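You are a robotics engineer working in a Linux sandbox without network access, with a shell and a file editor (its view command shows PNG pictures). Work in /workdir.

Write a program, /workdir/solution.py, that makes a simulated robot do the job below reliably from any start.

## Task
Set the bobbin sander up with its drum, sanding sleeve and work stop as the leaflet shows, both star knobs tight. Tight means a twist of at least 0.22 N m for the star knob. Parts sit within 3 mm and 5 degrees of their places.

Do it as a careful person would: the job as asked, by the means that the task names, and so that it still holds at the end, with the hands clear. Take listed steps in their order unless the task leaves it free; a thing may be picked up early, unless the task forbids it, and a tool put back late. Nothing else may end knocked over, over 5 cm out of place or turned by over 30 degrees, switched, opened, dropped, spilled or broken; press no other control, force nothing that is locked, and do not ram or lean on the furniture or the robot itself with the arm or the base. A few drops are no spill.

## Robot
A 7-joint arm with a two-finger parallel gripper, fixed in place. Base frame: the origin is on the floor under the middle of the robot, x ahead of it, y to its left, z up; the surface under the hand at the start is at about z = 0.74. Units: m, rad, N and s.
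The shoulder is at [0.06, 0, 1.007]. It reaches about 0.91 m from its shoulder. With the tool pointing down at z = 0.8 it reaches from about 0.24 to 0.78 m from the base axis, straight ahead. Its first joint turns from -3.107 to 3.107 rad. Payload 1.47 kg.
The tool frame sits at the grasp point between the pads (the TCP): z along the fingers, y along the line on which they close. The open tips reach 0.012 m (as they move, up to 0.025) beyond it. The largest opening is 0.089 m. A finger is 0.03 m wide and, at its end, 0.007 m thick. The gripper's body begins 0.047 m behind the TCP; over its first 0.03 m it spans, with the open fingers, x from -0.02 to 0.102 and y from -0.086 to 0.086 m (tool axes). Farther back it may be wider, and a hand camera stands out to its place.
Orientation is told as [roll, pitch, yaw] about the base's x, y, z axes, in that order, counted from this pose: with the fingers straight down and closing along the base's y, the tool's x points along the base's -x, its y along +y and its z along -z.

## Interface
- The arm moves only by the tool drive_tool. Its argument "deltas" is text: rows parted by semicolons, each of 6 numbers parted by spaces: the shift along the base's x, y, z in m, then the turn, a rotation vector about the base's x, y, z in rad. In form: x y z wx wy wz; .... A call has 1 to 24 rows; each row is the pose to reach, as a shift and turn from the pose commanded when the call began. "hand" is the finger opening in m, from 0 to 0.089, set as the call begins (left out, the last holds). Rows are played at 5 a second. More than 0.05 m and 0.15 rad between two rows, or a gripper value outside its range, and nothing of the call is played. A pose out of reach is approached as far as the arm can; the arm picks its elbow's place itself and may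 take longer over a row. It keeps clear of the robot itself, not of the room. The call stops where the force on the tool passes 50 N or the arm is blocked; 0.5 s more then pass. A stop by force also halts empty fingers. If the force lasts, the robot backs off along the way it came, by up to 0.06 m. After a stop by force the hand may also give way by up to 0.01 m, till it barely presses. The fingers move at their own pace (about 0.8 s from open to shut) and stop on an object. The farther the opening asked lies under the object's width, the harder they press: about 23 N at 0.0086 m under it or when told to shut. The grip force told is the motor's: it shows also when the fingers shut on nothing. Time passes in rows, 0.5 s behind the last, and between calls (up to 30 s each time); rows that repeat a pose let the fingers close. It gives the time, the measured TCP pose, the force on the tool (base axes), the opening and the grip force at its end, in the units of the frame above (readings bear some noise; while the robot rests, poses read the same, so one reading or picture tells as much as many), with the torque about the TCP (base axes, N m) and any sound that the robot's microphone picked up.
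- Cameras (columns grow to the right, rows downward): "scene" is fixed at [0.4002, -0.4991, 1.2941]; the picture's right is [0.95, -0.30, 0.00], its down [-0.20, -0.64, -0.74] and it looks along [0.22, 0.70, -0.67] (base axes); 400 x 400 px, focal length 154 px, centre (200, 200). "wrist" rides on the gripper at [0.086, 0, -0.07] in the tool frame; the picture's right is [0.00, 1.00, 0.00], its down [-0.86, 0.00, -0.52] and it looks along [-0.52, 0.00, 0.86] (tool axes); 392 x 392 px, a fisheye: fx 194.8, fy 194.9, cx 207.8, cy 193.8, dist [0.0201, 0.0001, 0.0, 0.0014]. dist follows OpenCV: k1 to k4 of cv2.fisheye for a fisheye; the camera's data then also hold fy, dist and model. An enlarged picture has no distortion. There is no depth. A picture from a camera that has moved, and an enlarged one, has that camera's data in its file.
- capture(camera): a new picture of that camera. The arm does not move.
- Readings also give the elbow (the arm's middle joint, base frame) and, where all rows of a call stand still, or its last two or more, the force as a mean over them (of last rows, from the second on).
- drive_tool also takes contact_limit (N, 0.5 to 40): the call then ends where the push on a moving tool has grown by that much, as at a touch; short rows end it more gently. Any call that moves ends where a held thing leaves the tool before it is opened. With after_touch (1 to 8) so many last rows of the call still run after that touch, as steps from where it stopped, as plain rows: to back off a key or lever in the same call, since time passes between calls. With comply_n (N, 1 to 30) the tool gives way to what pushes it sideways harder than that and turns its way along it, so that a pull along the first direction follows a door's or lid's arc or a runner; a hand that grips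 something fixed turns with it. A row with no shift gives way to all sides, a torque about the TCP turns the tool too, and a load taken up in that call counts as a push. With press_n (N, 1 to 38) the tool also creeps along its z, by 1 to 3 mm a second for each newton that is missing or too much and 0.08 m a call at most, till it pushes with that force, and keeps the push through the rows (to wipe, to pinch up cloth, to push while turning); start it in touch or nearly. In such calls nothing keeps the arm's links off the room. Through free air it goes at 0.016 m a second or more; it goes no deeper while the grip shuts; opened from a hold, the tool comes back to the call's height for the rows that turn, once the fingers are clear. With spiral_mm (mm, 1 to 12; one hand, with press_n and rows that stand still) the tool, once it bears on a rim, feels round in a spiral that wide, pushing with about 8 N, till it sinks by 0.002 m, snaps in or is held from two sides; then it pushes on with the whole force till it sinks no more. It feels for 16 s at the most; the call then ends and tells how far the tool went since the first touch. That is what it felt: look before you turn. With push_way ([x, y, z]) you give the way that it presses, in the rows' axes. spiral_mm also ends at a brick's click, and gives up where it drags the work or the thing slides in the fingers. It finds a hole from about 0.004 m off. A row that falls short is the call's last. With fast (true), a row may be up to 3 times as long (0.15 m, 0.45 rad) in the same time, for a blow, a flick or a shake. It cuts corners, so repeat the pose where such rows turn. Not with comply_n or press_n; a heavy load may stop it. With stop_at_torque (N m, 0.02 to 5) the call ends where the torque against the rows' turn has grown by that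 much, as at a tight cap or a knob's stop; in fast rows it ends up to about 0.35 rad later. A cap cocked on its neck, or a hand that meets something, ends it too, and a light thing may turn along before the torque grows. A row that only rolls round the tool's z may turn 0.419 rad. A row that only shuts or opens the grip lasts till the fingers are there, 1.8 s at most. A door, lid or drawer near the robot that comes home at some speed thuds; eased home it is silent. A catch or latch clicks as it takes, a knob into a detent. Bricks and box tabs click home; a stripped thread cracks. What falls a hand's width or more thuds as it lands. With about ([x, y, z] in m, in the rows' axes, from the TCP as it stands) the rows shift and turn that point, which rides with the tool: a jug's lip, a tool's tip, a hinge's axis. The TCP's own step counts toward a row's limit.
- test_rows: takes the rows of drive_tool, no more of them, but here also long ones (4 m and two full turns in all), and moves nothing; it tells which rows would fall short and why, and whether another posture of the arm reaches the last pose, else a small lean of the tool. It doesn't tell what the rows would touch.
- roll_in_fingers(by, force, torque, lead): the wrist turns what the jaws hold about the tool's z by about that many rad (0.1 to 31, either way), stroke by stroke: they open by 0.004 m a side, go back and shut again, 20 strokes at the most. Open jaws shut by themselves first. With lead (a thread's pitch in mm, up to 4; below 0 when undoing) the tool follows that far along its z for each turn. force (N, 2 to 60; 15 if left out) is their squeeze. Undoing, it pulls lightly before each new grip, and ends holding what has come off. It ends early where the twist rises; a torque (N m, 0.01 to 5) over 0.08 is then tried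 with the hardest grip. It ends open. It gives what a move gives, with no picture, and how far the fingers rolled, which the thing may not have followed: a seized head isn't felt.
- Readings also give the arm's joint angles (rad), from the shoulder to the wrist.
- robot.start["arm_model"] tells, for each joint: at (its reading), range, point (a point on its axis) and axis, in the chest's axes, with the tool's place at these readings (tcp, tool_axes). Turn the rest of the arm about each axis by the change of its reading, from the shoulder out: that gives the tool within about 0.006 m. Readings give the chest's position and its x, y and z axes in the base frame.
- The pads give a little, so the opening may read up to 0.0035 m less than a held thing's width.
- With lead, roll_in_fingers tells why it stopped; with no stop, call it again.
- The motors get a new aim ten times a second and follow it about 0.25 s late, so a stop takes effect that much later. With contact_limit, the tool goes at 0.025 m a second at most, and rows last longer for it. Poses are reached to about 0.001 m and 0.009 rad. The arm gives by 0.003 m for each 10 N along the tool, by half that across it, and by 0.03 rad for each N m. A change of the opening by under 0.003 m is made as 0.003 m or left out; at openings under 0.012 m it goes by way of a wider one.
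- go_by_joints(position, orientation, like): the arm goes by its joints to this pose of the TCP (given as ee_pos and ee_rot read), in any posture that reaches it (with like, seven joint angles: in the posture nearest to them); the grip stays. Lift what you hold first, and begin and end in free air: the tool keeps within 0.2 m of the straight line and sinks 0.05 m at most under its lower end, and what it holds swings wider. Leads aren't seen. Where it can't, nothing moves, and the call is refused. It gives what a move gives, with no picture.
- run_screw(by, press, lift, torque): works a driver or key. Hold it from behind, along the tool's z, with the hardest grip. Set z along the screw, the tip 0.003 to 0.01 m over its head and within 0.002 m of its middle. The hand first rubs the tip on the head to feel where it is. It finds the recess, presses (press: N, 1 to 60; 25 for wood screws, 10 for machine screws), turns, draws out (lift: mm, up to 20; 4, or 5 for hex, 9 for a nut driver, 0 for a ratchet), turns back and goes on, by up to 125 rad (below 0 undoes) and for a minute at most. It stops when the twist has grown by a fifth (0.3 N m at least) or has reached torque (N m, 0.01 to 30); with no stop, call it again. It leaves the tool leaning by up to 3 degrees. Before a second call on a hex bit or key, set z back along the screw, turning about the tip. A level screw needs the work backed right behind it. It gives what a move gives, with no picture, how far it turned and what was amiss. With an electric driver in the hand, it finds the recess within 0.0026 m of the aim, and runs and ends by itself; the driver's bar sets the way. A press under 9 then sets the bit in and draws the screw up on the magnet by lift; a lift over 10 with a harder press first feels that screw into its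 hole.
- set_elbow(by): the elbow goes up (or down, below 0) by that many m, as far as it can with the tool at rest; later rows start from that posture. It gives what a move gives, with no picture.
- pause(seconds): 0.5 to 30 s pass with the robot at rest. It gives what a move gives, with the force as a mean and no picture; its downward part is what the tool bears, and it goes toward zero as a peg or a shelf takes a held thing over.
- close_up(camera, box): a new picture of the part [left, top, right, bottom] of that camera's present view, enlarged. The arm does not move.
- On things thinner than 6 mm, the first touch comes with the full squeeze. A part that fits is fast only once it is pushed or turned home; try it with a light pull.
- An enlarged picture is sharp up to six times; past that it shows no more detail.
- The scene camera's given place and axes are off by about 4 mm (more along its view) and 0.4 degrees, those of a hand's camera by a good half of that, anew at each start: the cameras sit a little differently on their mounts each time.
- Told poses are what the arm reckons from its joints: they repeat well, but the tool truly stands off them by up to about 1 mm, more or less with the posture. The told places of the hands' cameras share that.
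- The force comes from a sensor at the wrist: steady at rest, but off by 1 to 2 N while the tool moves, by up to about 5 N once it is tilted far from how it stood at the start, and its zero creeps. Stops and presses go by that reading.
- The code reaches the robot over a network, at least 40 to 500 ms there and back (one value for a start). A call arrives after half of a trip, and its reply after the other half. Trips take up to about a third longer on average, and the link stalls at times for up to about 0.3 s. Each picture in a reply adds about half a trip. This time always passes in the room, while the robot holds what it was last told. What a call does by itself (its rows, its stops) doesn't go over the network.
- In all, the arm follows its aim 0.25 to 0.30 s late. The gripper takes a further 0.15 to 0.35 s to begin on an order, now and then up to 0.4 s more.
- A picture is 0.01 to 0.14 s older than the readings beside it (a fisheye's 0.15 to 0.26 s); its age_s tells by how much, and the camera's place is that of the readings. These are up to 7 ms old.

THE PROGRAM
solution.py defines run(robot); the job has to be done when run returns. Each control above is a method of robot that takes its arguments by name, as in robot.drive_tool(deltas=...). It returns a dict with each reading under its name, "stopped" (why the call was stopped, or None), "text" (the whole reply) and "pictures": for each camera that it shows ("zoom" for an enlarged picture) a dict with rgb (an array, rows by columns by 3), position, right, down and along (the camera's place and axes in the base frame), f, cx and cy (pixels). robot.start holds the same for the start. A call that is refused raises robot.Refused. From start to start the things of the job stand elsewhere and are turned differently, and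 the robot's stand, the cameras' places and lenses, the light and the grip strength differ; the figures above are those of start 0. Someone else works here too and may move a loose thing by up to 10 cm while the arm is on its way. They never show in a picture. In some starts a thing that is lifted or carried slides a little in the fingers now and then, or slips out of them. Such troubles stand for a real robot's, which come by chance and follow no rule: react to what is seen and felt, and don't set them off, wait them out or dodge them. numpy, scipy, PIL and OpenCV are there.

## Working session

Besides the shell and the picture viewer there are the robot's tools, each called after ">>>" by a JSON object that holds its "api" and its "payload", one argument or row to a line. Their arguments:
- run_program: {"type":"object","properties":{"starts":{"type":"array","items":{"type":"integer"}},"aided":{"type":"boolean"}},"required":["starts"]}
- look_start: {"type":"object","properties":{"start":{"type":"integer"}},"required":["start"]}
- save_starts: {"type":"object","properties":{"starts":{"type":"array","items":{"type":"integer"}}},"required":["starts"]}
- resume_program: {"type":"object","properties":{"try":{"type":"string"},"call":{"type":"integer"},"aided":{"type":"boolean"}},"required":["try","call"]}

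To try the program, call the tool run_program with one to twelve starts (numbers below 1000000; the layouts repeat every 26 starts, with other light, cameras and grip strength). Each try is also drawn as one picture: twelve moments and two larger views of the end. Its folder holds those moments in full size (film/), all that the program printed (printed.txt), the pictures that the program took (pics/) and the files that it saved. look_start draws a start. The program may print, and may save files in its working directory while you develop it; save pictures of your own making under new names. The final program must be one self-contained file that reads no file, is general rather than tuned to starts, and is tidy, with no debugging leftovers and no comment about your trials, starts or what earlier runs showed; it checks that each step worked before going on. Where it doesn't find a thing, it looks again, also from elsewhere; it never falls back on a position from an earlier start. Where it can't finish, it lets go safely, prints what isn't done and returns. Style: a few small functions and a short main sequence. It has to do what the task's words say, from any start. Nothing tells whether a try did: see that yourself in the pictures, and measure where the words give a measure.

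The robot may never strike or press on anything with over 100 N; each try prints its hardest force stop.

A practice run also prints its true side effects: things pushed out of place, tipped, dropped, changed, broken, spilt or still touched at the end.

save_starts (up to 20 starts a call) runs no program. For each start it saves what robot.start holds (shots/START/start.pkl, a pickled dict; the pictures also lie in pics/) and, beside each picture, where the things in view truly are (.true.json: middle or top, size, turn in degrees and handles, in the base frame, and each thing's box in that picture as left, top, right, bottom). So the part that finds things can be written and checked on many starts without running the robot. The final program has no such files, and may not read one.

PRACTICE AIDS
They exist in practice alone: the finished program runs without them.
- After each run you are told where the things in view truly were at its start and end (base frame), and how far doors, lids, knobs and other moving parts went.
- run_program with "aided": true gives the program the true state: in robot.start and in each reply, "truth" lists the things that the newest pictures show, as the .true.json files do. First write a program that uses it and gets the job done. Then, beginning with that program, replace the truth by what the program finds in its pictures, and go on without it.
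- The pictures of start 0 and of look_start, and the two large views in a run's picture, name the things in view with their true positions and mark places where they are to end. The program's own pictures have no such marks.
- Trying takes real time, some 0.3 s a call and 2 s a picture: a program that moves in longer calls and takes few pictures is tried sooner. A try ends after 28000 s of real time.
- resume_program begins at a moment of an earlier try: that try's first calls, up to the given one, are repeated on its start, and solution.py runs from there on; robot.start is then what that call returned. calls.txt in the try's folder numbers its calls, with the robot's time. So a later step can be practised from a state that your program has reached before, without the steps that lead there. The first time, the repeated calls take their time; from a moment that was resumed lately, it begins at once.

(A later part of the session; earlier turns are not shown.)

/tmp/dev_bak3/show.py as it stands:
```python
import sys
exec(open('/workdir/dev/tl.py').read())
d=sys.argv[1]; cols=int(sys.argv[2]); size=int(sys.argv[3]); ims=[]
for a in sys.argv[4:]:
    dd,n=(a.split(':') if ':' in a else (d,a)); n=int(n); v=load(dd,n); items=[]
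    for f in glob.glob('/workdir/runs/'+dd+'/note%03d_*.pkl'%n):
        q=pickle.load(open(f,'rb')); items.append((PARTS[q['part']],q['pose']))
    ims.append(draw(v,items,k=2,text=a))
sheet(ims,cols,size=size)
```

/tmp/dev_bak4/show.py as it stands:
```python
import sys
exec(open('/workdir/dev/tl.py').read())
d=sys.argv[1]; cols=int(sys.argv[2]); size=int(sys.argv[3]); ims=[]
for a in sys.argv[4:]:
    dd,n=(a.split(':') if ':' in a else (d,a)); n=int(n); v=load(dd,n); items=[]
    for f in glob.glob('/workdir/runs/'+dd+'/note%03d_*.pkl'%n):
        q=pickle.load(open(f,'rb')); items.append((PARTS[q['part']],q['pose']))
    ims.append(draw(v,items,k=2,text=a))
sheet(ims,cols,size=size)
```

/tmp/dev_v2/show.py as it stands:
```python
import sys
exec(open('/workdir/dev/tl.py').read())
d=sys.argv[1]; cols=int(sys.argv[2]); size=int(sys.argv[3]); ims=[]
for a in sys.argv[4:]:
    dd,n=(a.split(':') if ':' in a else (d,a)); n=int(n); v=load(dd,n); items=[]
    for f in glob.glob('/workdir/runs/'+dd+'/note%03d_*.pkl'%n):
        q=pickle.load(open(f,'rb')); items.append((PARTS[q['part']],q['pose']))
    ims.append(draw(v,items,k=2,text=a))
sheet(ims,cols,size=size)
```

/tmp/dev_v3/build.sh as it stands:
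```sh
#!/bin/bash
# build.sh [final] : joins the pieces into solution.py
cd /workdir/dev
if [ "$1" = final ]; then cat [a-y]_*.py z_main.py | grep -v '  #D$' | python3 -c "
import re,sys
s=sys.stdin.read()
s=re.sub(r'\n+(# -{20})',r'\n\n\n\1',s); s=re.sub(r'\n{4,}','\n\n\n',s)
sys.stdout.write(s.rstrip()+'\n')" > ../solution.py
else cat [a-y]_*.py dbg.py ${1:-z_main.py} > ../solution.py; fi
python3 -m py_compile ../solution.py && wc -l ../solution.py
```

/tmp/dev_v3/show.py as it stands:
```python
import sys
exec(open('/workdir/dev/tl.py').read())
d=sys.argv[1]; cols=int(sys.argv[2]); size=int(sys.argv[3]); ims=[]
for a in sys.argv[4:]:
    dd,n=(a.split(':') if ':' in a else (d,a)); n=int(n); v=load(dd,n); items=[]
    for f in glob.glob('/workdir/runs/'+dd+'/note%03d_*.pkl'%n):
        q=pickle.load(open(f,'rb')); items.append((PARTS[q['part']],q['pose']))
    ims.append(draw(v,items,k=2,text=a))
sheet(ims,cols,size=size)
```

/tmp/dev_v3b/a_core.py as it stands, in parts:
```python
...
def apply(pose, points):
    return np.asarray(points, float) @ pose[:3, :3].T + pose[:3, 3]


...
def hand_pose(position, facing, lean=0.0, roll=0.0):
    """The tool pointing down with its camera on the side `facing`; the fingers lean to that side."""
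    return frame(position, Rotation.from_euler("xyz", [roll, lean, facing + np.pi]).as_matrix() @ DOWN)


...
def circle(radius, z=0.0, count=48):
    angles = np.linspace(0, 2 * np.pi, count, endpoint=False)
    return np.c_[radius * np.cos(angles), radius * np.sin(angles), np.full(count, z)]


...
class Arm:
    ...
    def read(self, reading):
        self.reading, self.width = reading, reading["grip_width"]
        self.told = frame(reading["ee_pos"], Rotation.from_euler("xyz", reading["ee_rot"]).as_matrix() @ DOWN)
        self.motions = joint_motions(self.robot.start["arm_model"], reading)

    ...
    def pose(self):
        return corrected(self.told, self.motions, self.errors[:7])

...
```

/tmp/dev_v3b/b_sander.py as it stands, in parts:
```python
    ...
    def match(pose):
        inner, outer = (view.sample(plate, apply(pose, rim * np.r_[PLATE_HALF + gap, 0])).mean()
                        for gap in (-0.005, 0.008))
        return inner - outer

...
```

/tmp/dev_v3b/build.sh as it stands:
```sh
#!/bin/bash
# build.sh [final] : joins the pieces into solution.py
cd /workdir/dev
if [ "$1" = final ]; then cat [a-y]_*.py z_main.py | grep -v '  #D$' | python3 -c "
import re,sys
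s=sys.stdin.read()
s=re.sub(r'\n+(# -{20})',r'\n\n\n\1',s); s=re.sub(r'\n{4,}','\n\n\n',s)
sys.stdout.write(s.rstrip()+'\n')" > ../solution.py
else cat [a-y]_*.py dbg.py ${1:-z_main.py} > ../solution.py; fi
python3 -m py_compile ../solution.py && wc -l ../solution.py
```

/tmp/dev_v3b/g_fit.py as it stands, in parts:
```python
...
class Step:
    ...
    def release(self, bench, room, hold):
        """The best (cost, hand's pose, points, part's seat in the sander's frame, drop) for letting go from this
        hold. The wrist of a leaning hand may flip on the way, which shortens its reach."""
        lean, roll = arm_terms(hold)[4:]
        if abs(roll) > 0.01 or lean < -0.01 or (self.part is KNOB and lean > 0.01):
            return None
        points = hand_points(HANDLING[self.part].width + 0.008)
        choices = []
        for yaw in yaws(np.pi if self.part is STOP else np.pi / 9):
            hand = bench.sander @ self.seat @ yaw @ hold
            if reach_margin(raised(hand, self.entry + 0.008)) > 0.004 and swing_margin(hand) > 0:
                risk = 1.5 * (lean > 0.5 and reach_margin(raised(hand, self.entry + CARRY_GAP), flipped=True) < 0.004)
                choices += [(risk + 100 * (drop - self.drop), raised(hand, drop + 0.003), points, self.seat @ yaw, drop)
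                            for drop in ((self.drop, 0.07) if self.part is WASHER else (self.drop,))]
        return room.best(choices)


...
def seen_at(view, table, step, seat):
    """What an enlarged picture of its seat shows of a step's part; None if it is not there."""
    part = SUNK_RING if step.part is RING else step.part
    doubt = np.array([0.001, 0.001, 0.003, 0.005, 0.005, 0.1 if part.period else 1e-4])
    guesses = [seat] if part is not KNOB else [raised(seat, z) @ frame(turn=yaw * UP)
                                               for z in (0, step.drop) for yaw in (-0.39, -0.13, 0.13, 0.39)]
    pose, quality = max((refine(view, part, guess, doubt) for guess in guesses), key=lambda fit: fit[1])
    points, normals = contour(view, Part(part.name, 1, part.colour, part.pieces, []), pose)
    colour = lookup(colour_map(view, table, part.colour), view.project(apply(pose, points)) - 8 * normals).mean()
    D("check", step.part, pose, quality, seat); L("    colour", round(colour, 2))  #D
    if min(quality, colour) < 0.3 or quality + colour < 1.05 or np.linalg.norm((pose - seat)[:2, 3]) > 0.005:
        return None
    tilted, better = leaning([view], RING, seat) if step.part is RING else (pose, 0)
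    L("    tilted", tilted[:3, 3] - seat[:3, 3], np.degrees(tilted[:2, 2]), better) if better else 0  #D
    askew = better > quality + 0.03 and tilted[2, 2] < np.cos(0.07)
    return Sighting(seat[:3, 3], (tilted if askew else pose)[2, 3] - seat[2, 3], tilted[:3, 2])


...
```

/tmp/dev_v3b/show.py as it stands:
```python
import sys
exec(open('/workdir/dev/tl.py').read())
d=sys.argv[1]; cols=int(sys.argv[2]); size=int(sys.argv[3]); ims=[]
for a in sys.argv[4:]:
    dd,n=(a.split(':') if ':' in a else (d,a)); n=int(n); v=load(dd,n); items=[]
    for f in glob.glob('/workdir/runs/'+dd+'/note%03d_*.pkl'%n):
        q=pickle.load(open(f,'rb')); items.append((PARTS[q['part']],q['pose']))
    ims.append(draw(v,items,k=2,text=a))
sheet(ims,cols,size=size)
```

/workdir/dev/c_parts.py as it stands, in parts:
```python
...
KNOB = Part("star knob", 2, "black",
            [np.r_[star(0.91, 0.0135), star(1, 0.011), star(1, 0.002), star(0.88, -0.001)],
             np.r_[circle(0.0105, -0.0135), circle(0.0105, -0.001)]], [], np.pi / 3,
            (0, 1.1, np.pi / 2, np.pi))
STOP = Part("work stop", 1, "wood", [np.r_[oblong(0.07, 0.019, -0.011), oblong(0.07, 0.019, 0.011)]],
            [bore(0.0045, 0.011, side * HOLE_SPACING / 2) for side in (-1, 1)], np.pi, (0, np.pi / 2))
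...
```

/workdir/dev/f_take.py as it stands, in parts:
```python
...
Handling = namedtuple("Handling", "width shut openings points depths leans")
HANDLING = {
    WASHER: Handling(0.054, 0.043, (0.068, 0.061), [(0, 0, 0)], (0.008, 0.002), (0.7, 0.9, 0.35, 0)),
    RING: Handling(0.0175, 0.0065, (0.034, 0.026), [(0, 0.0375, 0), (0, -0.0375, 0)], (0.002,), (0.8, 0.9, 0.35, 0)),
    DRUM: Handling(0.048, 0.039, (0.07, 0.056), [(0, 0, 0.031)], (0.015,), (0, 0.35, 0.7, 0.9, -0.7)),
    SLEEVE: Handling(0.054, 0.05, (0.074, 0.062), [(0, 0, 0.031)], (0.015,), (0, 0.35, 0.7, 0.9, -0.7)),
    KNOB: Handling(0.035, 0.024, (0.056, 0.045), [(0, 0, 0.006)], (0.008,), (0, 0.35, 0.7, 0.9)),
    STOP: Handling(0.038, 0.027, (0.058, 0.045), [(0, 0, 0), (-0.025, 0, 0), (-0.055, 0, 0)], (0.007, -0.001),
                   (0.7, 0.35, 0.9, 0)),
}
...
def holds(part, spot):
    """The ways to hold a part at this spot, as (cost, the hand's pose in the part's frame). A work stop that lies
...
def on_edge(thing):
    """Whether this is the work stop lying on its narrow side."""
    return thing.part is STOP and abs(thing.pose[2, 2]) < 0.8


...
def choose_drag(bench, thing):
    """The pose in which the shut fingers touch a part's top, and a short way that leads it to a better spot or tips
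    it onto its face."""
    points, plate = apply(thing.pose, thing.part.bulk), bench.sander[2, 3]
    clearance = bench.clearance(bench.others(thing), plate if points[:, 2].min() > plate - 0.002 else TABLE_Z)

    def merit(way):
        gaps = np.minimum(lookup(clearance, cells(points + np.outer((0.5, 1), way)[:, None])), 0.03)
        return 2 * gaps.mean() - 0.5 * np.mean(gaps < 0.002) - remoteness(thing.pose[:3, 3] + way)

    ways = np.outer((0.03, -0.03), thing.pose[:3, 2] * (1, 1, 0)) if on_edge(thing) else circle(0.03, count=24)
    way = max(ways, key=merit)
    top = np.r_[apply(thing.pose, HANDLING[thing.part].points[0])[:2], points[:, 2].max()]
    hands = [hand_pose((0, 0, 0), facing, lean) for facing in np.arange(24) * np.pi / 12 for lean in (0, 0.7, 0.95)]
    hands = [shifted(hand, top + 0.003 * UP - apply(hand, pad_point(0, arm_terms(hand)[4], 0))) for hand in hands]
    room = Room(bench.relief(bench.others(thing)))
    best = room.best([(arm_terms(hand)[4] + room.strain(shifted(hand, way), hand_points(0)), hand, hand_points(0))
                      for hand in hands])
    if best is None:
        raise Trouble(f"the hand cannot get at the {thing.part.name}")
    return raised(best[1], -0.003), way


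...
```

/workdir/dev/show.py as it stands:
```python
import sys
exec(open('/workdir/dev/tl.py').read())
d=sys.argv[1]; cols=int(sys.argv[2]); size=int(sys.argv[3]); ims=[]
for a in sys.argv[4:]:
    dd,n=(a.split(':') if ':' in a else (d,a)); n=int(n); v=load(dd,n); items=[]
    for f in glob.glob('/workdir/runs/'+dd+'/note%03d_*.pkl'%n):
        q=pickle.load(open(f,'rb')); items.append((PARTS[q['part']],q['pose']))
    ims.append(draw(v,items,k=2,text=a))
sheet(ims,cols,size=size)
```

```bash
cd /workdir; python3 - <<'EOF'
def sub(f,a,b):
    s=open('dev/'+f).read(); assert s.count(a)==1,(f,a,s.count(a)); open('dev/'+f,'w').write(s.replace(a,b))
sub('f_take.py','''    STOP: Handling(0.038, 0.027, (0.058, 0.045), [(0, 0, 0), (-0.025, 0, 0), (-0.055, 0, 0)], (0.007, -0.001),
                   (0.7, 0.35, 0.9, 0)),''','''    STOP: Handling(0.038, 0.027, (0.058, 0.045), [(x, 0, 0) for x in (0, -0.025, -0.055, 0.03, 0.055)],
                   (0.007, -0.001), (0.7, 0.35, 0.9, 0)),''')
sub('g_fit.py','''        if abs(roll) > 0.01 or lean < -0.01 or (self.part is KNOB and lean > 0.01):
            return None
''','''        hidden = self.part is STOP and hold[0, 3] > 0.02
        if abs(roll) > 0.01 or lean < -0.01 or (self.part is KNOB and lean > 0.01) or hidden:
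            return None
''')
sub('f_take.py','''    ways = np.outer((0.03, -0.03), thing.pose[:3, 2] * (1, 1, 0)) if on_edge(thing) else circle(0.03, count=24)
    way = max(ways, key=merit)
    top = np.r_[apply(thing.pose, HANDLING[thing.part].points[0])[:2], points[:, 2].max()]
    hands = [hand_pose((0, 0, 0), facing, lean) for facing in np.arange(24) * np.pi / 12 for lean in (0, 0.7, 0.95)]
''','''    top = np.r_[apply(thing.pose, HANDLING[thing.part].points[0])[:2], points[:, 2].max()]
    way, leans = max(circle(0.03, count=24), key=merit), (0, 0.7, 0.95)
    if on_edge(thing):
        way = max(np.outer((0.03, -0.03), thing.pose[:3, 2] * (1, 1, 0)), key=merit)
        top, leans = top + way / 4, leans[1:]
    hands = [hand_pose((0, 0, 0), facing, lean) for facing in np.arange(24) * np.pi / 12 for lean in leans]
''')
EOF
python3 - <<'EOF'
exec(open('/workdir/dev/tl.py').read())
np.set_printoptions(precision=4,suppress=True)
print(sorted(set(round(h[0,3],3) for c,h in holds(STOP,np.array([0.5,0,0.75])))))
EOF
echo "SEED=3;TIMES=6;WHICH=[6];DO=[2,6]" > dev/params.txt; sed -n '/^def choose_drag/,/^def straddle/p' dev/f_take.py
```

```text
[np.float64(-0.064), np.float64(-0.062), np.float64(-0.059), np.float64(-0.058), np.float64(-0.057), np.float64(-0.055), np.float64(-0.047), np.float64(-0.034), np.float64(-0.032), np.float64(-0.029), np.float64(-0.028), np.float64(-0.027), np.float64(-0.025), np.float64(-0.017), np.float64(-0.009), np.float64(-0.007), np.float64(-0.004), np.float64(-0.003), np.float64(-0.002), np.float64(0.0), np.float64(0.008), np.float64(0.021), np.float64(0.023), np.float64(0.026), np.float64(0.027), np.float64(0.028), np.float64(0.03), np.float64(0.038), np.float64(0.046), np.float64(0.048), np.float64(0.051), np.float64(0.052), np.float64(0.053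), np.float64(0.055), np.float64(0.063)]
def choose_drag(bench, thing):
    """The pose in which the shut fingers touch a part's top, and a short way that leads it to a better spot or tips
    it onto its face."""
    points, plate = apply(thing.pose, thing.part.bulk), bench.sander[2, 3]
    clearance = bench.clearance(bench.others(thing), plate if points[:, 2].min() > plate - 0.002 else TABLE_Z)

    def merit(way):
        gaps = np.minimum(lookup(clearance, cells(points + np.outer((0.5, 1), way)[:, None])), 0.03)
        return 2 * gaps.mean() - 0.5 * np.mean(gaps < 0.002) - remoteness(thing.pose[:3, 3] + way)

    top = np.r_[apply(thing.pose, HANDLING[thing.part].points[0])[:2], points[:, 2].max()]
    way, leans = max(circle(0.03, count=24), key=merit), (0, 0.7, 0.95)
    if on_edge(thing):
        way = max(np.outer((0.03, -0.03), thing.pose[:3, 2] * (1, 1, 0)), key=merit)
        top, leans = top + way / 4, leans[1:]
    hands = [hand_pose((0, 0, 0), facing, lean) for facing in np.arange(24) * np.pi / 12 for lean in leans]
    hands = [shifted(hand, top + 0.003 * UP - apply(hand, pad_point(0, arm_terms(hand)[4], 0))) for hand in hands]
    room = Room(bench.relief(bench.others(thing)))
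    best = room.best([(arm_terms(hand)[4] + room.strain(shifted(hand, way), hand_points(0)), hand, hand_points(0))
                      for hand in hands])
    if best is None:
        raise Trouble(f"the hand cannot get at the {thing.part.name}")
    return raised(best[1], -0.003), way


def drag_clear(arm, bench, thing):
    """Presses the shut fingers on a part that cannot be gripped as it lies, and draws it clear."""
    touch, way = choose_drag(bench, thing)
    L("    drag", arm_terms(touch), way)  #D
    travel(arm, bench, over(touch))
    arm.set_fingers(0)
    arm.follow([raised(touch, 0.013), raised(touch, -0.005)], step=0.01, contact_limit=4)
    arm.move(shifted(arm.pose, way), step=0.003, press_n=6, push_way=[0, 0, -1])
    arm.move(raised(arm.pose, 0.02))


def straddle(arm, bench, part, grip):
```

```bash
cd /workdir; sed -i 's/hold\[0, 3\] > 0.02/hold[0, 3] > 0.015/' dev/g_fit.py; echo "SEED=3;TIMES=5;WHICH=[6];DO=[0,1,2,6]" > dev/params.txt; dev/build.sh ex15.py
```

```text
1620 ../solution.py
```

>>> {"api": "run_program", "payload": {
  "starts": [20,23,26,28,31,35],
  "aided": true
}}

```text
start 20: the program ran to its end; ended at 904 s after 448 calls; force stops 0; side effects: none; picture: runs/058_start20/film.png
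truly, at the start (base frame, m): drum washer middle [0.494, 0.622, 0.765], turned -126.0 degrees; throat ring middle [0.546, 0.529, 0.766], turned -126.0 degrees; rubber drum middle [0.431, 0.088, 0.785], turned -143.0 degrees; sanding sleeve middle [0.573, -0.07, 0.785], turned 66.0 degrees; drum washer middle [0.442, 0.551, 0.765], turned -126.0 degrees; work stop middle [0.458, -0.048, 0.751], turned 11.0 degrees; star knob middle [0.768, -0.075, 0.753], turned 24.0 degrees; star knob middle [0.528, -0.22, 0.753], turned 72.0 degrees
truly, at the end (base frame, m): 
Trying again, as the washer does not lie between the fingers as expected.
Trying again, as the work stop was let go in practice.
Trying again, as the work stop was let go in practice.
Trying again, as the work stop was let go in practice.
Trying again, as the work stop does not lie between the fingers as expected.
Trying again, as the work stop was let go in practice.
Trying again, as the work stop was let go in practice.
The sander is set up.

start 23: the program ran to its end; ended at 698 s after 379 calls; force stops 0; side effects: none; picture: runs/058_start23/film.png
truly, at the start (base frame, m): drum washer middle [0.437, 0.356, 0.765], turned -93.0 degrees; throat ring middle [0.532, 0.307, 0.766], turned -93.0 degrees; rubber drum middle [0.424, -0.128, 0.785], turned -177.0 degrees; sanding sleeve middle [0.769, -0.312, 0.785], turned -119.0 degrees; drum washer middle [0.433, 0.268, 0.765], turned -93.0 degrees; work stop middle [0.722, -0.229, 0.751], turned 93.0 degrees; star knob middle [0.542, -0.281, 0.753], turned 15.0 degrees; star knob middle [0.592, -0.118, 0.753], turned 160.0 degrees
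truly, at the end (base frame, m): drum washer middle [0.424, 0.335, 0.763], turned -105.0 degrees; throat ring middle [0.606, 0.06, 0.762], turned -140.0 degrees; rubber drum middle [0.606, 0.06, 0.801], turned -142.0 degrees; sanding sleeve middle [0.769, -0.312, 0.785], turned -119.0 degrees; drum washer middle [0.605, 0.061, 0.753], turned -31.0 degrees; work stop middle [0.635, 0.159, 0.797], turned -88.0 degrees; star knob middle [0.542, -0.281, 0.753], turned 15.0 degrees; star knob middle [0.592, -0.118, 0.753], turned 160.0 degrees; leaflet middle [0.828, 0.113, 0.873], turned -94.0 degrees; parts board middle [0.489, 0.309, 0.753], turned -93.0 degrees
Trying again, as the washer slipped out of the fingers.
Trying again, as the washer slipped out of the fingers.
Trying again, as the work stop was let go in practice.
Trying again, as the work stop had to be drawn clear.
Trying again, as the work stop was let go in practice.
Trying again, as the work stop was let go in practice.
Trying again, as the work stop was let go in practice.
The sander is set up.

start 26: the program ran to its end; ended at 745 s after 407 calls; force stops 0; side effects: none; picture: runs/058_start26/film.png
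truly, at the start (base frame, m): drum washer middle [0.473, 0.403, 0.765], turned -76.0 degrees; throat ring middle [0.578, 0.384, 0.766], turned -76.0 degrees; rubber drum middle [0.727, -0.179, 0.785], turned 9.0 degrees; sanding sleeve middle [0.584, -0.315, 0.785], turned -165.0 degrees; drum washer middle [0.495, 0.317, 0.765], turned -76.0 degrees; work stop middle [0.4, -0.166, 0.751], turned -55.0 degrees; star knob middle [0.384, -0.321, 0.753], turned -101.0 degrees; star knob middle [0.514, -0.067, 0.753], turned 74.0 degrees
truly, at the end (base frame, m): drum washer middle [0.473, 0.403, 0.765], turned -76.0 degrees; throat ring middle [0.556, 0.11, 0.762], turned -120.0 degrees; rubber drum middle [0.555, 0.11, 0.801], turned 68.0 degrees; sanding sleeve middle [0.584, -0.315, 0.785], turned -165.0 degrees; drum washer middle [0.555, 0.11, 0.753], turned -114.0 degrees; work stop middle [0.554, 0.211, 0.777], turned 90.0 degrees; star knob middle [0.384, -0.321, 0.753], turned -101.0 degrees; star knob middle [0.514, -0.067, 0.753], turned 74.0 degrees; leaflet middle [0.781, 0.144, 0.873], turned -94.0 degrees; parts board middle [0.537, 0.373, 0.753], turned -76.0 degrees
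Trying again, as the work stop was let go in practice.
Trying again, as the work stop was let go in practice.
Trying again, as the work stop was let go in practice.
Trying again, as the work stop was let go in practice.
Trying again, as the work stop had to be drawn clear.
Trying again, as the work stop was let go in practice.
The sander is set up.

start 28: the program ran to its end; ended at 917 s after 455 calls; force stops 0; side effects: none; picture: runs/058_start28/film.png
truly, at the start (base frame, m): drum washer middle [0.482, 0.308, 0.765], turned -84.0 degrees; throat ring middle [0.583, 0.273, 0.766], turned -84.0 degrees; rubber drum middle [0.492, -0.353, 0.785], turned -114.0 degrees; sanding sleeve middle [0.58, -0.323, 0.785], turned 146.0 degrees; drum washer middle [0.49, 0.22, 0.765], turned -84.0 degrees; work stop middle [0.558, -0.21, 0.751], turned -61.0 degrees; star knob middle [0.698, -0.247, 0.753], turned 90.0 degrees; star knob middle [0.4, -0.198, 0.753], turned 94.0 degrees
truly, at the end (base frame, m): drum washer middle [0.482, 0.308, 0.765], turned -84.0 degrees; throat ring middle [0.605, 0.01, 0.762], turned -99.0 degrees; rubber drum middle [0.605, 0.011, 0.801], turned -59.0 degrees; sanding sleeve middle [0.58, -0.323, 0.785], turned 146.0 degrees; drum washer middle [0.605, 0.01, 0.753], turned -52.0 degrees; work stop middle [0.605, 0.11, 0.777], turned -90.0 degrees; star knob middle [0.698, -0.247, 0.753], turned 90.0 degrees; star knob middle [0.4, -0.198, 0.753], turned 94.0 degrees; parts board middle [0.54, 0.269, 0.753], turned -84.0 degrees; leaflet middle [0.88, -0.046, 0.873], turned -81.0 degrees
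Trying again, as the work stop was let go in practice.
Trying again, as the work stop was let go in practice.
Trying again, as the work stop was let go in practice.
Trying again, as the work stop was let go in practice.
Trying again, as the work stop was let go in practice.
Trying again, as the work stop needs another hold.
The sander is set up.

start 31: the program ran to its end; ended at 444 s after 253 calls; force stops 0; side effects: none; picture: runs/058_start31/film.png
truly, at the start (base frame, m): drum washer middle [0.559, 0.409, 0.765], turned -104.0 degrees; throat ring middle [0.643, 0.343, 0.766], turned -104.0 degrees; rubber drum middle [0.45, -0.333, 0.785], turned 119.0 degrees; sanding sleeve middle [0.836, -0.247, 0.785], turned 67.0 degrees; drum washer middle [0.538, 0.323, 0.765], turned -104.0 degrees; work stop middle [0.567, -0.131, 0.751], turned -112.0 degrees; star knob middle [0.635, -0.33, 0.753], turned 126.0 degrees; star knob middle [0.44, -0.212, 0.753], turned -13.0 degrees
truly, at the end (base frame, m): drum washer middle [0.559, 0.409, 0.765], turned -104.0 degrees; throat ring middle [0.605, 0.061, 0.762], turned -112.0 degrees; rubber drum middle [0.606, 0.06, 0.801], turned 161.0 degrees; sanding sleeve middle [0.836, -0.247, 0.785], turned 67.0 degrees; drum washer middle [0.605, 0.06, 0.753], turned -112.0 degrees; work stop middle [0.604, 0.16, 0.777], turned -90.0 degrees; star knob middle [0.635, -0.33, 0.753], turned 126.0 degrees; star knob middle [0.44, -0.212, 0.753], turned -13.0 degrees; parts board middle [0.601, 0.353, 0.753], turned -104.0 degrees; leaflet middle [0.892, 0.164, 0.873], turned -93.0 degrees
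Trying again, as the work stop was let go in practice.
Trying again, as the work stop was let go in practice.
Trying again, as the work stop was let go in practice.
The sander is set up.

start 35: the program ran to its end; ended at 833 s after 430 calls; force stops 0; side effects: sander stop was dropped, not set down; picture: runs/058_start35/film.png
truly, at the start (base frame, m): drum washer middle [0.422, 0.42, 0.765], turned -111.0 degrees; throat ring middle [0.497, 0.344, 0.766], turned -111.0 degrees; rubber drum middle [0.412, -0.108, 0.785], turned 93.0 degrees; sanding sleeve middle [0.682, -0.099, 0.785], turned 153.0 degrees; drum washer middle [0.39, 0.338, 0.765], turned -111.0 degrees; work stop middle [0.544, -0.09, 0.751], turned 77.0 degrees; star knob middle [0.582, -0.171, 0.753], turned -9.0 degrees; star knob middle [0.362, 0.071, 0.753], turned -122.0 degrees
truly, at the end (base frame, m): drum washer middle [0.422, 0.42, 0.765], turned -111.0 degrees; throat ring middle [0.555, 0.11, 0.762], turned -82.0 degrees; rubber drum middle [0.555, 0.111, 0.801], turned 132.0 degrees; sanding sleeve middle [0.682, -0.099, 0.785], turned 153.0 degrees; drum washer middle [0.555, 0.111, 0.753], turned -159.0 degrees; work stop middle [0.554, 0.21, 0.777], turned 90.0 degrees; star knob middle [0.582, -0.171, 0.753], turned -9.0 degrees; star knob middle [0.362, 0.071, 0.753], turned -122.0 degrees; leaflet middle [0.776, 0.187, 0.873], turned -94.0 degrees; parts board middle [0.457, 0.36, 0.753], turned -111.0 degrees
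Trying again, as the work stop was let go in practice.
Trying again, as the work stop had to be drawn clear.
Trying again, as the work stop had to be drawn clear.
Trying again, as the work stop was let go in practice.
Trying again, as the work stop was let go in practice.
Trying again, as the work stop was let go in practice.
Trying again, as the work stop was let go in practice.
The sander is set up.
```

```bash
cd /workdir; for s in 23 35 31; do echo == $s; awk '/STEP work/{f=1} f' runs/058_start$s/log.txt | grep -E "DROP|close work|unseen|between|drag|TROUBLE|check|colour" | cut -c1-220 | tail -32; done
```

```text
== 23
    colour 0.0
    check work stop @256 [0.6053 0.1594 0.7801] q=0.05 tilt=[ 0. -0.] off=[-0.1 -0.7  2.6] rot=[ 0.   0.  -0.4] | true [0.652, -0.04, 0.785] tilt 90 yaw 166.0 err=[-46.7 199.4  -4.9]
    colour 0.0
    close work stop @266 [ 0.6515 -0.041   0.785 ] q=1.00 tilt=[ 9.7 56.5] | true [0.652, -0.04, 0.785] tilt 90 yaw 166.0 err=[-0.5 -1.   0. ]
    drag [ 0.5922 -0.0617  0.833   1.1089  0.7     0.    ] [0.0051 0.0296 0.    ]
TROUBLE the work stop had to be drawn clear
    check work stop @284 [0.6049 0.159  0.7778] q=0.05 tilt=[-0. -0.] off=[-0.2 -0.3  0.5] rot=[ 0.  -0.  -0.4] | true [0.656, -0.028, 0.777] tilt 180 yaw -96.0 err=[-51.1 187.    0.8]
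    colour 0.0
    check work stop @288 [0.6051 0.1598 0.7789] q=0.05 tilt=[ 0. -0.] off=[ 0.  -0.5  1.7] rot=[0.  0.  0.3] | true [0.656, -0.028, 0.777] tilt 180 yaw -96.0 err=[-50.9 187.8   1.9]
    colour 0.0
    close work stop @293 [ 0.6546 -0.0288  0.7771] q=0.97 tilt=[-0.  0.] | true [0.656, -0.028, 0.777] tilt 180 yaw -96.0 err=[-1.4 -0.8  0.1]
    between work stop @300 [ 0.6537 -0.029   0.777 ] q=0.97 tilt=[-0.1  0. ] | true [0.656, -0.028, 0.777] tilt 180 yaw -96.0 err=[-2.3 -1.   0. ]
    DROP work stop at [0.6175 0.1301 0.8768] of 10 14
TROUBLE the work stop was let go in practice
    check work stop @315 [0.6055 0.1576 0.7825] q=0.28 tilt=[ 0. -0.] off=[ 0.1 -2.4  5. ] rot=[0.  0.  1.4] | true [0.618, 0.115, 0.777] tilt 180 yaw -88.0 err=[-12.5  42.6   5.5]
    colour 0.0
    check work stop @319 [0.6054 0.1602 0.7771] q=0.32 tilt=[0. 0.] off=[-0.1  0.2 -0. ] rot=[-0.   0.   1.6] | true [0.618, 0.115, 0.777] tilt 180 yaw -88.0 err=[-12.6  45.2   0.1]
    colour 0.0
    close work stop @324 [0.6176 0.114  0.7771] q=0.98 tilt=[ 0. -0.] | true [0.618, 0.115, 0.777] tilt 180 yaw -88.0 err=[-0.4 -1.   0.1]
    between work stop @331 [0.6167 0.1133 0.7771] q=0.90 tilt=[0.1 0. ] | true [0.618, 0.115, 0.777] tilt 180 yaw -88.0 err=[-1.3 -1.7  0.1]
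    DROP work stop at [0.6117 0.1365 0.8337] of 2 6
TROUBLE the work stop was let go in practice
    check work stop @346 [0.6055 0.1594 0.7781] q=0.12 tilt=[-0.  0.] off=[-0.4  0.1  0.7] rot=[-0. -0.  1.] | true [0.608, 0.119, 0.777] tilt 180 yaw -101.0 err=[-2.5 40.4  1.1]
    colour 0.12
    check work stop @352 [0.6056 0.1605 0.7765] q=0.16 tilt=[-0.  0.] off=[ 0.2  0.1 -0.8] rot=[-0.  -0.  -2.9] | true [0.608, 0.119, 0.777] tilt 180 yaw -101.0 err=[-2.4 41.5 -0.5]
    colour 0.15
    close work stop @357 [0.6065 0.1181 0.7751] q=0.98 tilt=[ 0.4 -0.4] | true [0.608, 0.119, 0.777] tilt 180 yaw -101.0 err=[-1.5 -0.9 -1.9]
    between work stop @363 [0.6083 0.1175 0.7777] q=0.97 tilt=[ 0.4 -0.4] | true [0.608, 0.119, 0.777] tilt 180 yaw -101.0 err=[ 0.3 -1.5  0.7]
    DROP work stop at [0.6052 0.1594 0.8335] of 3 5
TROUBLE the work stop was let go in practice
    check work stop @378 [0.6051 0.1559 0.7792] q=0.42 tilt=[-0.  0.] off=[ 0.1 -3.7  2.3] rot=[-0.  -0.   2.7] | true [0.635, 0.159, 0.797] tilt 164 yaw -88.0 err=[-29.9  -3.1 -17.8]
    colour 0.83
== 35
    check work stop @275 [0.5541 0.2108 0.7783] q=0.08 tilt=[ 0. -0.] off=[-0.  -0.7  0.9] rot=[ 0.  0. -1.] | true [0.569, 0.049, 0.777] tilt 0 yaw 110.0 err=[-14.9 161.8   1.3]
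    colour 0.0
    check work stop @279 [0.5537 0.2112 0.7797] q=0.05 tilt=[-0. -0.] off=[ 0.1 -0.7  2. ] rot=[ 0.  -0.  -0.2] | true [0.569, 0.049, 0.777] tilt 0 yaw 110.0 err=[-15.3 162.2   2.7]
    colour 0.0
    close work stop @289 [0.5676 0.0496 0.777 ] q=0.97 tilt=[0.1 0. ] | true [0.569, 0.049, 0.777] tilt 0 yaw 110.0 err=[-1.4  0.6  0. ]
    between work stop @298 [0.5681 0.0494 0.777 ] q=0.91 tilt=[-0. -0.] | true [0.569, 0.049, 0.777] tilt 0 yaw 110.0 err=[-0.9  0.4  0. ]
    DROP work stop at [0.5653 0.0849 0.8961] of 3 15
TROUBLE the work stop was let go in practice
    check work stop @312 [0.5533 0.2112 0.7785] q=0.08 tilt=[-0. -0.] off=[-0.5 -0.3  1.2] rot=[ 0.  -0.  -0.1] | true [0.576, 0.011, 0.777] tilt 180 yaw -70.0 err=[-22.7 200.2   1.5]
    colour 0.0
    check work stop @317 [0.554  0.2109 0.7815] q=0.06 tilt=[-0. -0.] off=[ 0.1 -1.2  3.8] rot=[ 0.  -0.  -1.9] | true [0.576, 0.011, 0.777] tilt 180 yaw -70.0 err=[-22.  199.9   4.5]
    colour 0.0
    close work stop @327 [0.5741 0.0125 0.777 ] q=0.96 tilt=[-0.  0.] | true [0.576, 0.011, 0.777] tilt 180 yaw -70.0 err=[-1.9  1.5  0. ]
    between work stop @333 [0.5745 0.0121 0.777 ] q=0.93 tilt=[0. 0.] | true [0.576, 0.011, 0.777] tilt 180 yaw -70.0 err=[-1.5  1.1  0. ]
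    DROP work stop at [0.5728 0.0826 0.8986] of 5 16
TROUBLE the work stop was let go in practice
    check work stop @350 [0.5535 0.2113 0.7787] q=0.07 tilt=[-0. -0.] off=[-0.6 -0.4  1.4] rot=[ 0.  -0.   0.1] | true [0.569, 0.067, 0.777] tilt 0 yaw 101.0 err=[-15.5 144.3   1.7]
    colour 0.0
    check work stop @354 [0.554  0.211  0.7808] q=0.05 tilt=[-0. -0.] off=[ 0.  -1.   3.2] rot=[ 0.  -0.  -0.5] | true [0.569, 0.067, 0.777] tilt 0 yaw 101.0 err=[-15.  144.    3.8]
    colour 0.0
    close work stop @364 [0.5671 0.0681 0.777 ] q=0.96 tilt=[0. 0.] | true [0.569, 0.067, 0.777] tilt 0 yaw 101.0 err=[-1.9  1.1  0. ]
    between work stop @370 [0.5675 0.0682 0.7771] q=0.99 tilt=[ 0.1 -0. ] | true [0.569, 0.067, 0.777] tilt 0 yaw 101.0 err=[-1.5  1.2  0.1]
    DROP work stop at [0.5684 0.0688 0.8983] of 0 13
TROUBLE the work stop was let go in practice
    check work stop @385 [0.5538 0.2111 0.7787] q=0.07 tilt=[ 0. -0.] off=[-0.2 -0.6  1.2] rot=[ 0.   0.  -0.6] | true [0.563, 0.057, 0.777] tilt 0 yaw 94.0 err=[ -9.2 154.1   1.7]
    colour 0.0
    check work stop @389 [0.5539 0.2113 0.7791] q=0.04 tilt=[-0. -0.] off=[ 0.1 -0.7  1.9] rot=[ 0.  -0.   0.2] | true [0.563, 0.057, 0.777] tilt 0 yaw 94.0 err=[ -9.1 154.3   2.1]
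    colour 0.0
    close work stop @398 [0.5613 0.0584 0.7771] q=0.95 tilt=[0. 0.] | true [0.563, 0.057, 0.777] tilt 0 yaw 94.0 err=[-1.7  1.4  0.1]
    between work stop @404 [0.5615 0.0585 0.7771] q=0.95 tilt=[ 0. -0.] | true [0.563, 0.057, 0.777] tilt 0 yaw 94.0 err=[-1.5  1.5  0.1]
    check work stop @429 [0.5521 0.2114 0.7747] q=0.62 tilt=[0.1 0.1] off=[-1.8 -0.6 -2.6] rot=[-0.1  0.1  0.1] | true [0.554, 0.21, 0.777] tilt 0 yaw 90.0 err=[-1.9  1.4 -2.3]
    colour 1.0
== 31
    close work stop @158 [ 0.5667 -0.1304  0.751 ] q=0.83 tilt=[0. 0.] | true [0.567, -0.131, 0.751] tilt 0 yaw -112.0 err=[-0.3  0.6  0. ]
    between work stop @164 [ 0.5668 -0.1308  0.751 ] q=0.76 tilt=[ 0. -0.] | true [0.567, -0.131, 0.751] tilt 0 yaw -112.0 err=[-0.2  0.2  0. ]
    DROP work stop at [ 0.5673 -0.13    0.8022] of 0 20
TROUBLE the work stop was let go in practice
    check work stop @182 [0.605  0.1606 0.7783] q=0.05 tilt=[-0. -0.] off=[-0.4 -0.5  1. ] rot=[ 0.  -0.  -0.6] | true [0.563, -0.135, 0.751] tilt 0 yaw -110.0 err=[ 42.  295.6  27.3]
    colour 0.0
    check work stop @186 [0.605  0.1608 0.779 ] q=0.07 tilt=[-0. -0.] off=[-0.5 -0.2  1.6] rot=[ 0.  -0.   0.8] | true [0.563, -0.135, 0.751] tilt 0 yaw -110.0 err=[ 42.  295.8  28. ]
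    colour 0.0
    close work stop @196 [ 0.5629 -0.1343  0.751 ] q=0.63 tilt=[ 0. -0.] | true [0.563, -0.135, 0.751] tilt 0 yaw -110.0 err=[-0.1  0.7  0. ]
    between work stop @201 [ 0.5629 -0.1344  0.751 ] q=0.74 tilt=[ 0. -0.] | true [0.563, -0.135, 0.751] tilt 0 yaw -110.0 err=[-0.1  0.6  0. ]
    DROP work stop at [ 0.5153 -0.1055  0.8123] of 1 20
TROUBLE the work stop was let go in practice
    check work stop @216 [0.605  0.1606 0.7791] q=0.06 tilt=[-0. -0.] off=[-0.4 -0.4  1.6] rot=[ 0.  -0.  -0.3] | true [0.488, -0.145, 0.751] tilt 0 yaw -97.0 err=[117.  305.6  28.1]
    colour 0.0
    check work stop @221 [0.6047 0.1608 0.7792] q=0.08 tilt=[-0. -0.] off=[-0.4 -0.4  1.5] rot=[ 0.  -0.   0.8] | true [0.488, -0.145, 0.751] tilt 0 yaw -97.0 err=[116.7 305.8  28.2]
    colour 0.0
    close work stop @231 [ 0.4883 -0.145   0.751 ] q=0.79 tilt=[-0.  0.] | true [0.488, -0.145, 0.751] tilt 0 yaw -97.0 err=[ 0.3 -0.   0. ]
    between work stop @236 [ 0.4885 -0.1451  0.751 ] q=0.82 tilt=[ 0. -0.] | true [0.488, -0.145, 0.751] tilt 0 yaw -97.0 err=[ 0.5 -0.1  0. ]
    DROP work stop at [0.6055 0.1618 0.8332] of 22 24
TROUBLE the work stop was let go in practice
    check work stop @252 [0.6031 0.1597 0.7747] q=0.94 tilt=[0.  0.1] off=[-2.4 -1.2 -2.7] rot=[-0.1  0.   0.3] | true [0.604, 0.16, 0.777] tilt 0 yaw -90.0 err=[-0.9 -0.3 -2.3]
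    colour 0.67
```

```bash
cd /workdir; cat > /tmp/checks.py <<'EOF'
import glob,re,numpy as np
from collections import defaultdict
R=defaultdict(list)
for f in sorted(glob.glob('/workdir/runs/0*/log.txt')):
    r=f.split('/')[-2]
    if int(r[:3])<31: continue
    ls=open(f).read().split('\n'); step=None
    for i,l in enumerate(ls):
        if l.startswith('STEP'): step=l[5:]
        m=re.match(r"\s+check (.*?) @(\d+) .* q=([\d.]+) .*off=\[(.*?)\].*tilt (\d+) yaw .* err=\[(.*?)\]",l)
        if not m or 'colour' not in ls[i+1]: continue
        c=float(ls[i+1].split()[1]); err=np.array(m[6].split(),float); off=np.array(m[4].split(),float)
        true=np.linalg.norm(err[:2])<6 and abs(err[2])<7
        R[step,true].append((round(float(m[3])+c,2),float(m[3]),c,r,int(m[2])))
for k in sorted(R):
    v=sorted(R[k]); print(k,len(v)); print('    ',v[:6] if k[1] else v[-4:])
EOF
python3 /tmp/checks.py
```

```text
('lower washer', np.False_) 14
     [(0.32, 0.22, 0.1, '058_start23', 63), (0.33, 0.12, 0.21, '058_start20', 66), (0.34, 0.15, 0.19, '054_start20', 95), (0.35, 0.15, 0.2, '054_start20', 68)]
('lower washer', np.True_) 34
     [(1.6, 0.6, 1.0, '054_start26', 66), (1.6, 0.6, 1.0, '058_start20', 103), (1.61, 0.61, 1.0, '054_start20', 138), (1.61, 0.61, 1.0, '057_start20', 72), (1.61, 0.61, 1.0, '057_start26', 140), (1.61, 0.61, 1.0, '058_start26', 83)]
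('rubber drum', np.False_) 42
     [(0.43, 0.21, 0.22, '054_start20', 219), (0.47, 0.23, 0.24, '054_start20', 214), (0.48, 0.17, 0.31, '044_start1015', 33), (0.51, 0.2, 0.31, '044_start1015', 69)]
('rubber drum', np.True_) 34
     [(1.33, 0.78, 0.55, '037_start1085', 160), (1.36, 0.8, 0.56, '054_start23', 218), (1.36, 0.81, 0.55, '058_start28', 163), (1.38, 0.8, 0.58, '054_start26', 287), (1.38, 0.81, 0.57, '054_start21', 264), (1.38, 0.81, 0.57, '058_start23', 223)]
('sanding sleeve', np.False_) 10
     [(0.71, 0.44, 0.27, '054_start24', 244), (0.82, 0.5, 0.32, '054_start24', 240), (0.85, 0.5, 0.35, '057_start20', 218), (0.86, 0.48, 0.38, '057_start20', 222)]
('sanding sleeve', np.True_) 28
     [(1.58, 0.92, 0.66, '031_start31', 177), (1.59, 0.93, 0.66, '057_start26', 289), (1.6, 0.96, 0.64, '047_start41', 239), (1.61, 0.91, 0.7, '054_start26', 362), (1.61, 0.95, 0.66, '054_start21', 332), (1.61, 0.96, 0.65, '037_start1039', 226)]
("spindle's star knob", np.False_) 28
     [(0.32, 0.2, 0.12, '054_start26', 478), (0.33, 0.14, 0.19, '054_start25', 391), (0.38, 0.16, 0.22, '054_start27', 430), (0.39, 0.15, 0.24, '054_start25', 358)]
("spindle's star knob", np.True_) 42
     [(1.61, 0.61, 1.0, '037_start1031', 295), (1.61, 0.61, 1.0, '037_start31', 306), (1.64, 0.64, 1.0, '037_start1039', 374), (1.64, 0.64, 1.0, '037_start1094', 330), (1.66, 0.66, 1.0, '031_start27', 331), (1.66, 0.66, 1.0, '037_start1085', 309)]
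("stud's star knob", np.False_) 52
     [(0.27, 0.27, 0.0, '037_start1031', 363), (0.27, 0.27, 0.0, '049_start36', 91), (0.27, 0.27, 0.0, '050_start36', 74), (0.27, 0.27, 0.0, '050_start36', 102)]
("stud's star knob", np.True_) 38
     [(1.69, 0.69, 1.0, '031_start26', 424), (1.73, 0.74, 0.99, '054_start26', 1028), (1.74, 0.74, 1.0, '054_start25', 708), (1.75, 0.75, 1.0, '031_start26', 376), (1.75, 0.75, 1.0, '054_start25', 664), (1.77, 0.77, 1.0, '045_start1039', 102)]
('throat ring', np.False_) 28
     [(0.69, 0.69, 0.0, '031_start27', 107), (0.69, 0.69, 0.0, '054_start23', 90), (0.72, 0.42, 0.3, '054_start22', 98), (0.81, 0.44, 0.37, '054_start22', 102)]
('throat ring', np.True_) 69
     [(1.55, 0.65, 0.9, '058_start35', 114), (1.63, 0.72, 0.91, '058_start31', 124), (1.64, 0.7, 0.94, '057_start23', 125), (1.67, 0.74, 0.93, '037_start31', 116), (1.71, 0.78, 0.93, '037_start1094', 126), (1.71, 0.78, 0.93, '047_start41', 171)]
('upper washer', np.False_) 36
     [(0.88, 0.29, 0.59, '054_start23', 288), (0.88, 0.3, 0.58, '054_start20', 373), (0.88, 0.33, 0.55, '047_start36', 281), (0.93, 0.3, 0.63, '054_start21', 362)]
('upper washer', np.True_) 28
     [(1.71, 0.71, 1.0, '054_start24', 311), (1.71, 0.71, 1.0, '054_start26', 401), (1.73, 0.73, 1.0, '057_start26', 324), (1.74, 0.74, 1.0, '031_start26', 222), (1.74, 0.75, 0.99, '054_start20', 406), (1.75, 0.76, 0.99, '057_start20', 284)]
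('work stop', np.False_) 392
     [(0.48, 0.22, 0.26, '057_start20', 557), (0.49, 0.23, 0.26, '057_start20', 553), (0.5, 0.24, 0.26, '058_start26', 308), (1.25, 0.42, 0.83, '058_start23', 378)]
('work stop', np.True_) 24
     [(1.04, 0.95, 0.09, '031_start31', 324), (1.22, 0.86, 0.36, '031_start31', 328), (1.6, 0.6, 1.0, '031_start26', 340), (1.61, 0.94, 0.67, '058_start31', 252), (1.62, 0.62, 1.0, '054_start21', 705), (1.62, 0.62, 1.0, '058_start26', 406)]
```

```bash
cd /workdir; python3 dev/show.py 058_start23 3 520 378 058_start35:429 058_start31:252
```

```text
(no output)
```

View /tmp/a.png

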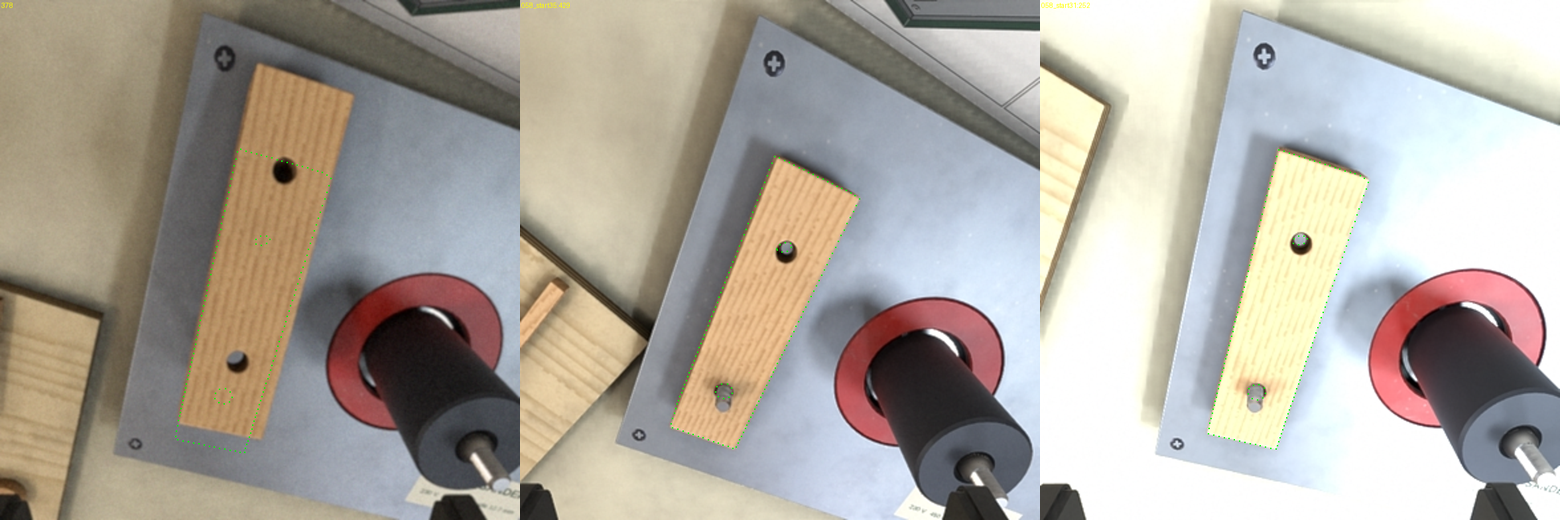

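```bash
cd /workdir; python3 - <<'EOF'
def sub(f,a,b):
    s=open('dev/'+f).read(); assert s.count(a)==1,(f,a,s.count(a)); open('dev/'+f,'w').write(s.replace(a,b))
sub('g_fit.py','''    if min(quality, colour) < 0.3 or quality + colour < 1.05 or np.linalg.norm((pose - seat)[:2, 3]) > 0.005:
        return None
''','''    unlike = quality < (0.52 if part is STOP else 0.3) or colour < 0.3 or quality + colour < 1.05
    if unlike or np.linalg.norm((pose - seat)[:2, 3]) > 0.005:
        return None
''')
EOF
grep -h "check work stop" runs/0[3-5]*/log.txt | awk '{for(i=1;i<=NF;i++) if($i ~ /^q=/) print $i}' | sort | uniq -c | tail -22 | tr '\n' ' '; echo; grep -B3 -A3 "does not lie" runs/058_start20/log.txt | grep -v "^  #" | cut -c1-220;  grep -E "close|between" runs/058_start20/log.txt | grep -v "^  #" | cut -c1-200
echo "SEED=5;CHANCE=0.7;WHICH=range(8)" > dev/params.txt; dev/build.sh ex14.py
```

```text
     10 q=0.16       4 q=0.17       1 q=0.18       1 q=0.20       3 q=0.22       3 q=0.23       4 q=0.24       1 q=0.26       2 q=0.27       1 q=0.28       2 q=0.32       1 q=0.42       2 q=0.60       3 q=0.62       1 q=0.76       1 q=0.86       1 q=0.90       1 q=0.93       6 q=0.94       7 q=0.95       3 q=0.96       3 q=0.97 
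    between washer @52 [0.4941 0.6209 0.7641] q=0.82 tilt=[-0.   0.8] | true [0.494, 0.622, 0.765] tilt 0 yaw -126.0 err=[ 0.1 -1.1 -0.9]
TROUBLE the washer does not lie between the fingers as expected
--
    between work stop @307 [0.4709 0.102  0.751 ] q=0.09 tilt=[ 0. -0.] | true [0.369, 0.083, 0.751] tilt 0 yaw 63.0 err=[101.9  19.    0. ]
TROUBLE the work stop does not lie between the fingers as expected
    close washer @45 [0.4934 0.6222 0.7651] q=0.92 tilt=[ 3.3 22.5] | true [0.494, 0.622, 0.765] tilt 0 yaw -126.0 err=[-0.6  0.2  0.1]
    between washer @52 [0.4941 0.6209 0.7641] q=0.82 tilt=[-0.   0.8] | true [0.494, 0.622, 0.765] tilt 0 yaw -126.0 err=[ 0.1 -1.1 -0.9]
TROUBLE the washer does not lie between the fingers as expected
    close washer @72 [0.4937 0.6209 0.7627] q=0.97 tilt=[-3.7  3.3] | true [0.494, 0.622, 0.765] tilt 0 yaw -126.0 err=[-0.3 -1.1 -2.3]
    between washer @79 [0.4942 0.6206 0.7631] q=0.92 tilt=[0.1 0.6] | true [0.494, 0.622, 0.765] tilt 0 yaw -126.0 err=[ 0.2 -1.4 -1.9]
    close throat ring @108 [0.5458 0.5282 0.7665] q=0.97 tilt=[-0.5 -0. ] | true [0.546, 0.529, 0.766] tilt 0 yaw -126.0 err=[-0.2 -0.8  0.5]
    between throat ring @114 [0.5461 0.5281 0.7659] q=0.97 tilt=[-0.2  0.2] | true [0.546, 0.529, 0.766] tilt 0 yaw -126.0 err=[ 0.1 -0.9 -0.1]
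    close rubber drum @161 [0.4306 0.0878 0.785 ] q=0.93 tilt=[-0.1 -0. ] | true [0.431, 0.088, 0.785] tilt 0 yaw -143.0 err=[-0.4 -0.2  0. ]
    between rubber drum @166 [0.4305 0.0874 0.785 ] q=0.90 tilt=[-0.1 -0. ] | true [0.431, 0.088, 0.785] tilt 0 yaw -143.0 err=[-0.5 -0.6  0. ]
    close work stop @193 [ 0.4577 -0.0476  0.751 ] q=0.87 tilt=[-0.  0.] | true [0.458, -0.048, 0.751] tilt 0 yaw 11.0 err=[-0.3  0.4  0. ]
    between work stop @199 [ 0.4577 -0.0478  0.751 ] q=0.77 tilt=[-0.  0.] | true [0.458, -0.048, 0.751] tilt 0 yaw 11.0 err=[-0.3  0.2  0. ]
    close work stop @230 [ 0.4419 -0.019   0.751 ] q=0.87 tilt=[-0.  0.] | true [0.442, -0.02, 0.751] tilt 0 yaw 19.0 err=[-0.1  1.   0. ]
    between work stop @235 [ 0.442  -0.0192  0.751 ] q=0.82 tilt=[-0. -0.] | true [0.442, -0.02, 0.751] tilt 0 yaw 19.0 err=[-0.   0.8  0. ]
    close work stop @266 [0.4404 0.0436 0.751 ] q=0.90 tilt=[-0. -0.] | true [0.441, 0.043, 0.751] tilt 0 yaw 40.0 err=[-0.6  0.6  0. ]
    between work stop @271 [0.4404 0.0437 0.751 ] q=0.87 tilt=[ 0. -0.] | true [0.441, 0.043, 0.751] tilt 0 yaw 40.0 err=[-0.6  0.7  0. ]
    close work stop @301 [0.4674 0.0992 0.751 ] q=0.89 tilt=[ 0. -0.] | true [0.468, 0.099, 0.751] tilt 0 yaw 62.0 err=[-0.6  0.2  0. ]
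    between work stop @307 [0.4709 0.102  0.751 ] q=0.09 tilt=[ 0. -0.] | true [0.369, 0.083, 0.751] tilt 0 yaw 63.0 err=[101.9  19.    0. ]
TROUBLE the work stop does not lie between the fingers as expected
    close work stop @334 [0.37   0.0828 0.751 ] q=0.91 tilt=[ 0. -0.] | true [0.369, 0.083, 0.751] tilt 0 yaw 63.0 err=[ 1.  -0.2  0. ]
    between work stop @340 [0.3703 0.0828 0.751 ] q=0.84 tilt=[ 0. -0.] | true [0.369, 0.083, 0.751] tilt 0 yaw 63.0 err=[ 1.3 -0.2  0. ]
    close work stop @377 [0.35   0.2194 0.751 ] q=0.92 tilt=[0. 0.] | true [0.351, 0.22, 0.751] tilt 180 yaw -84.0 err=[-1.  -0.6  0. ]
    between work stop @383 [0.3501 0.2193 0.751 ] q=0.88 tilt=[0.1 0. ] | true [0.351, 0.22, 0.751] tilt 180 yaw -84.0 err=[-0.9 -0.7  0. ]
    close work stop @418 [0.3498 0.2186 0.751 ] q=0.91 tilt=[0. 0.] | true [0.35, 0.219, 0.751] tilt 180 yaw -85.0 err=[-0.2 -0.4  0. ]
    between work stop @424 [0.3498 0.2184 0.7511] q=0.88 tilt=[0.1 0. ] | true [0.35, 0.219, 0.751] tilt 180 yaw -85.0 err=[-0.2 -0.6  0.1]
1622 ../solution.py
```

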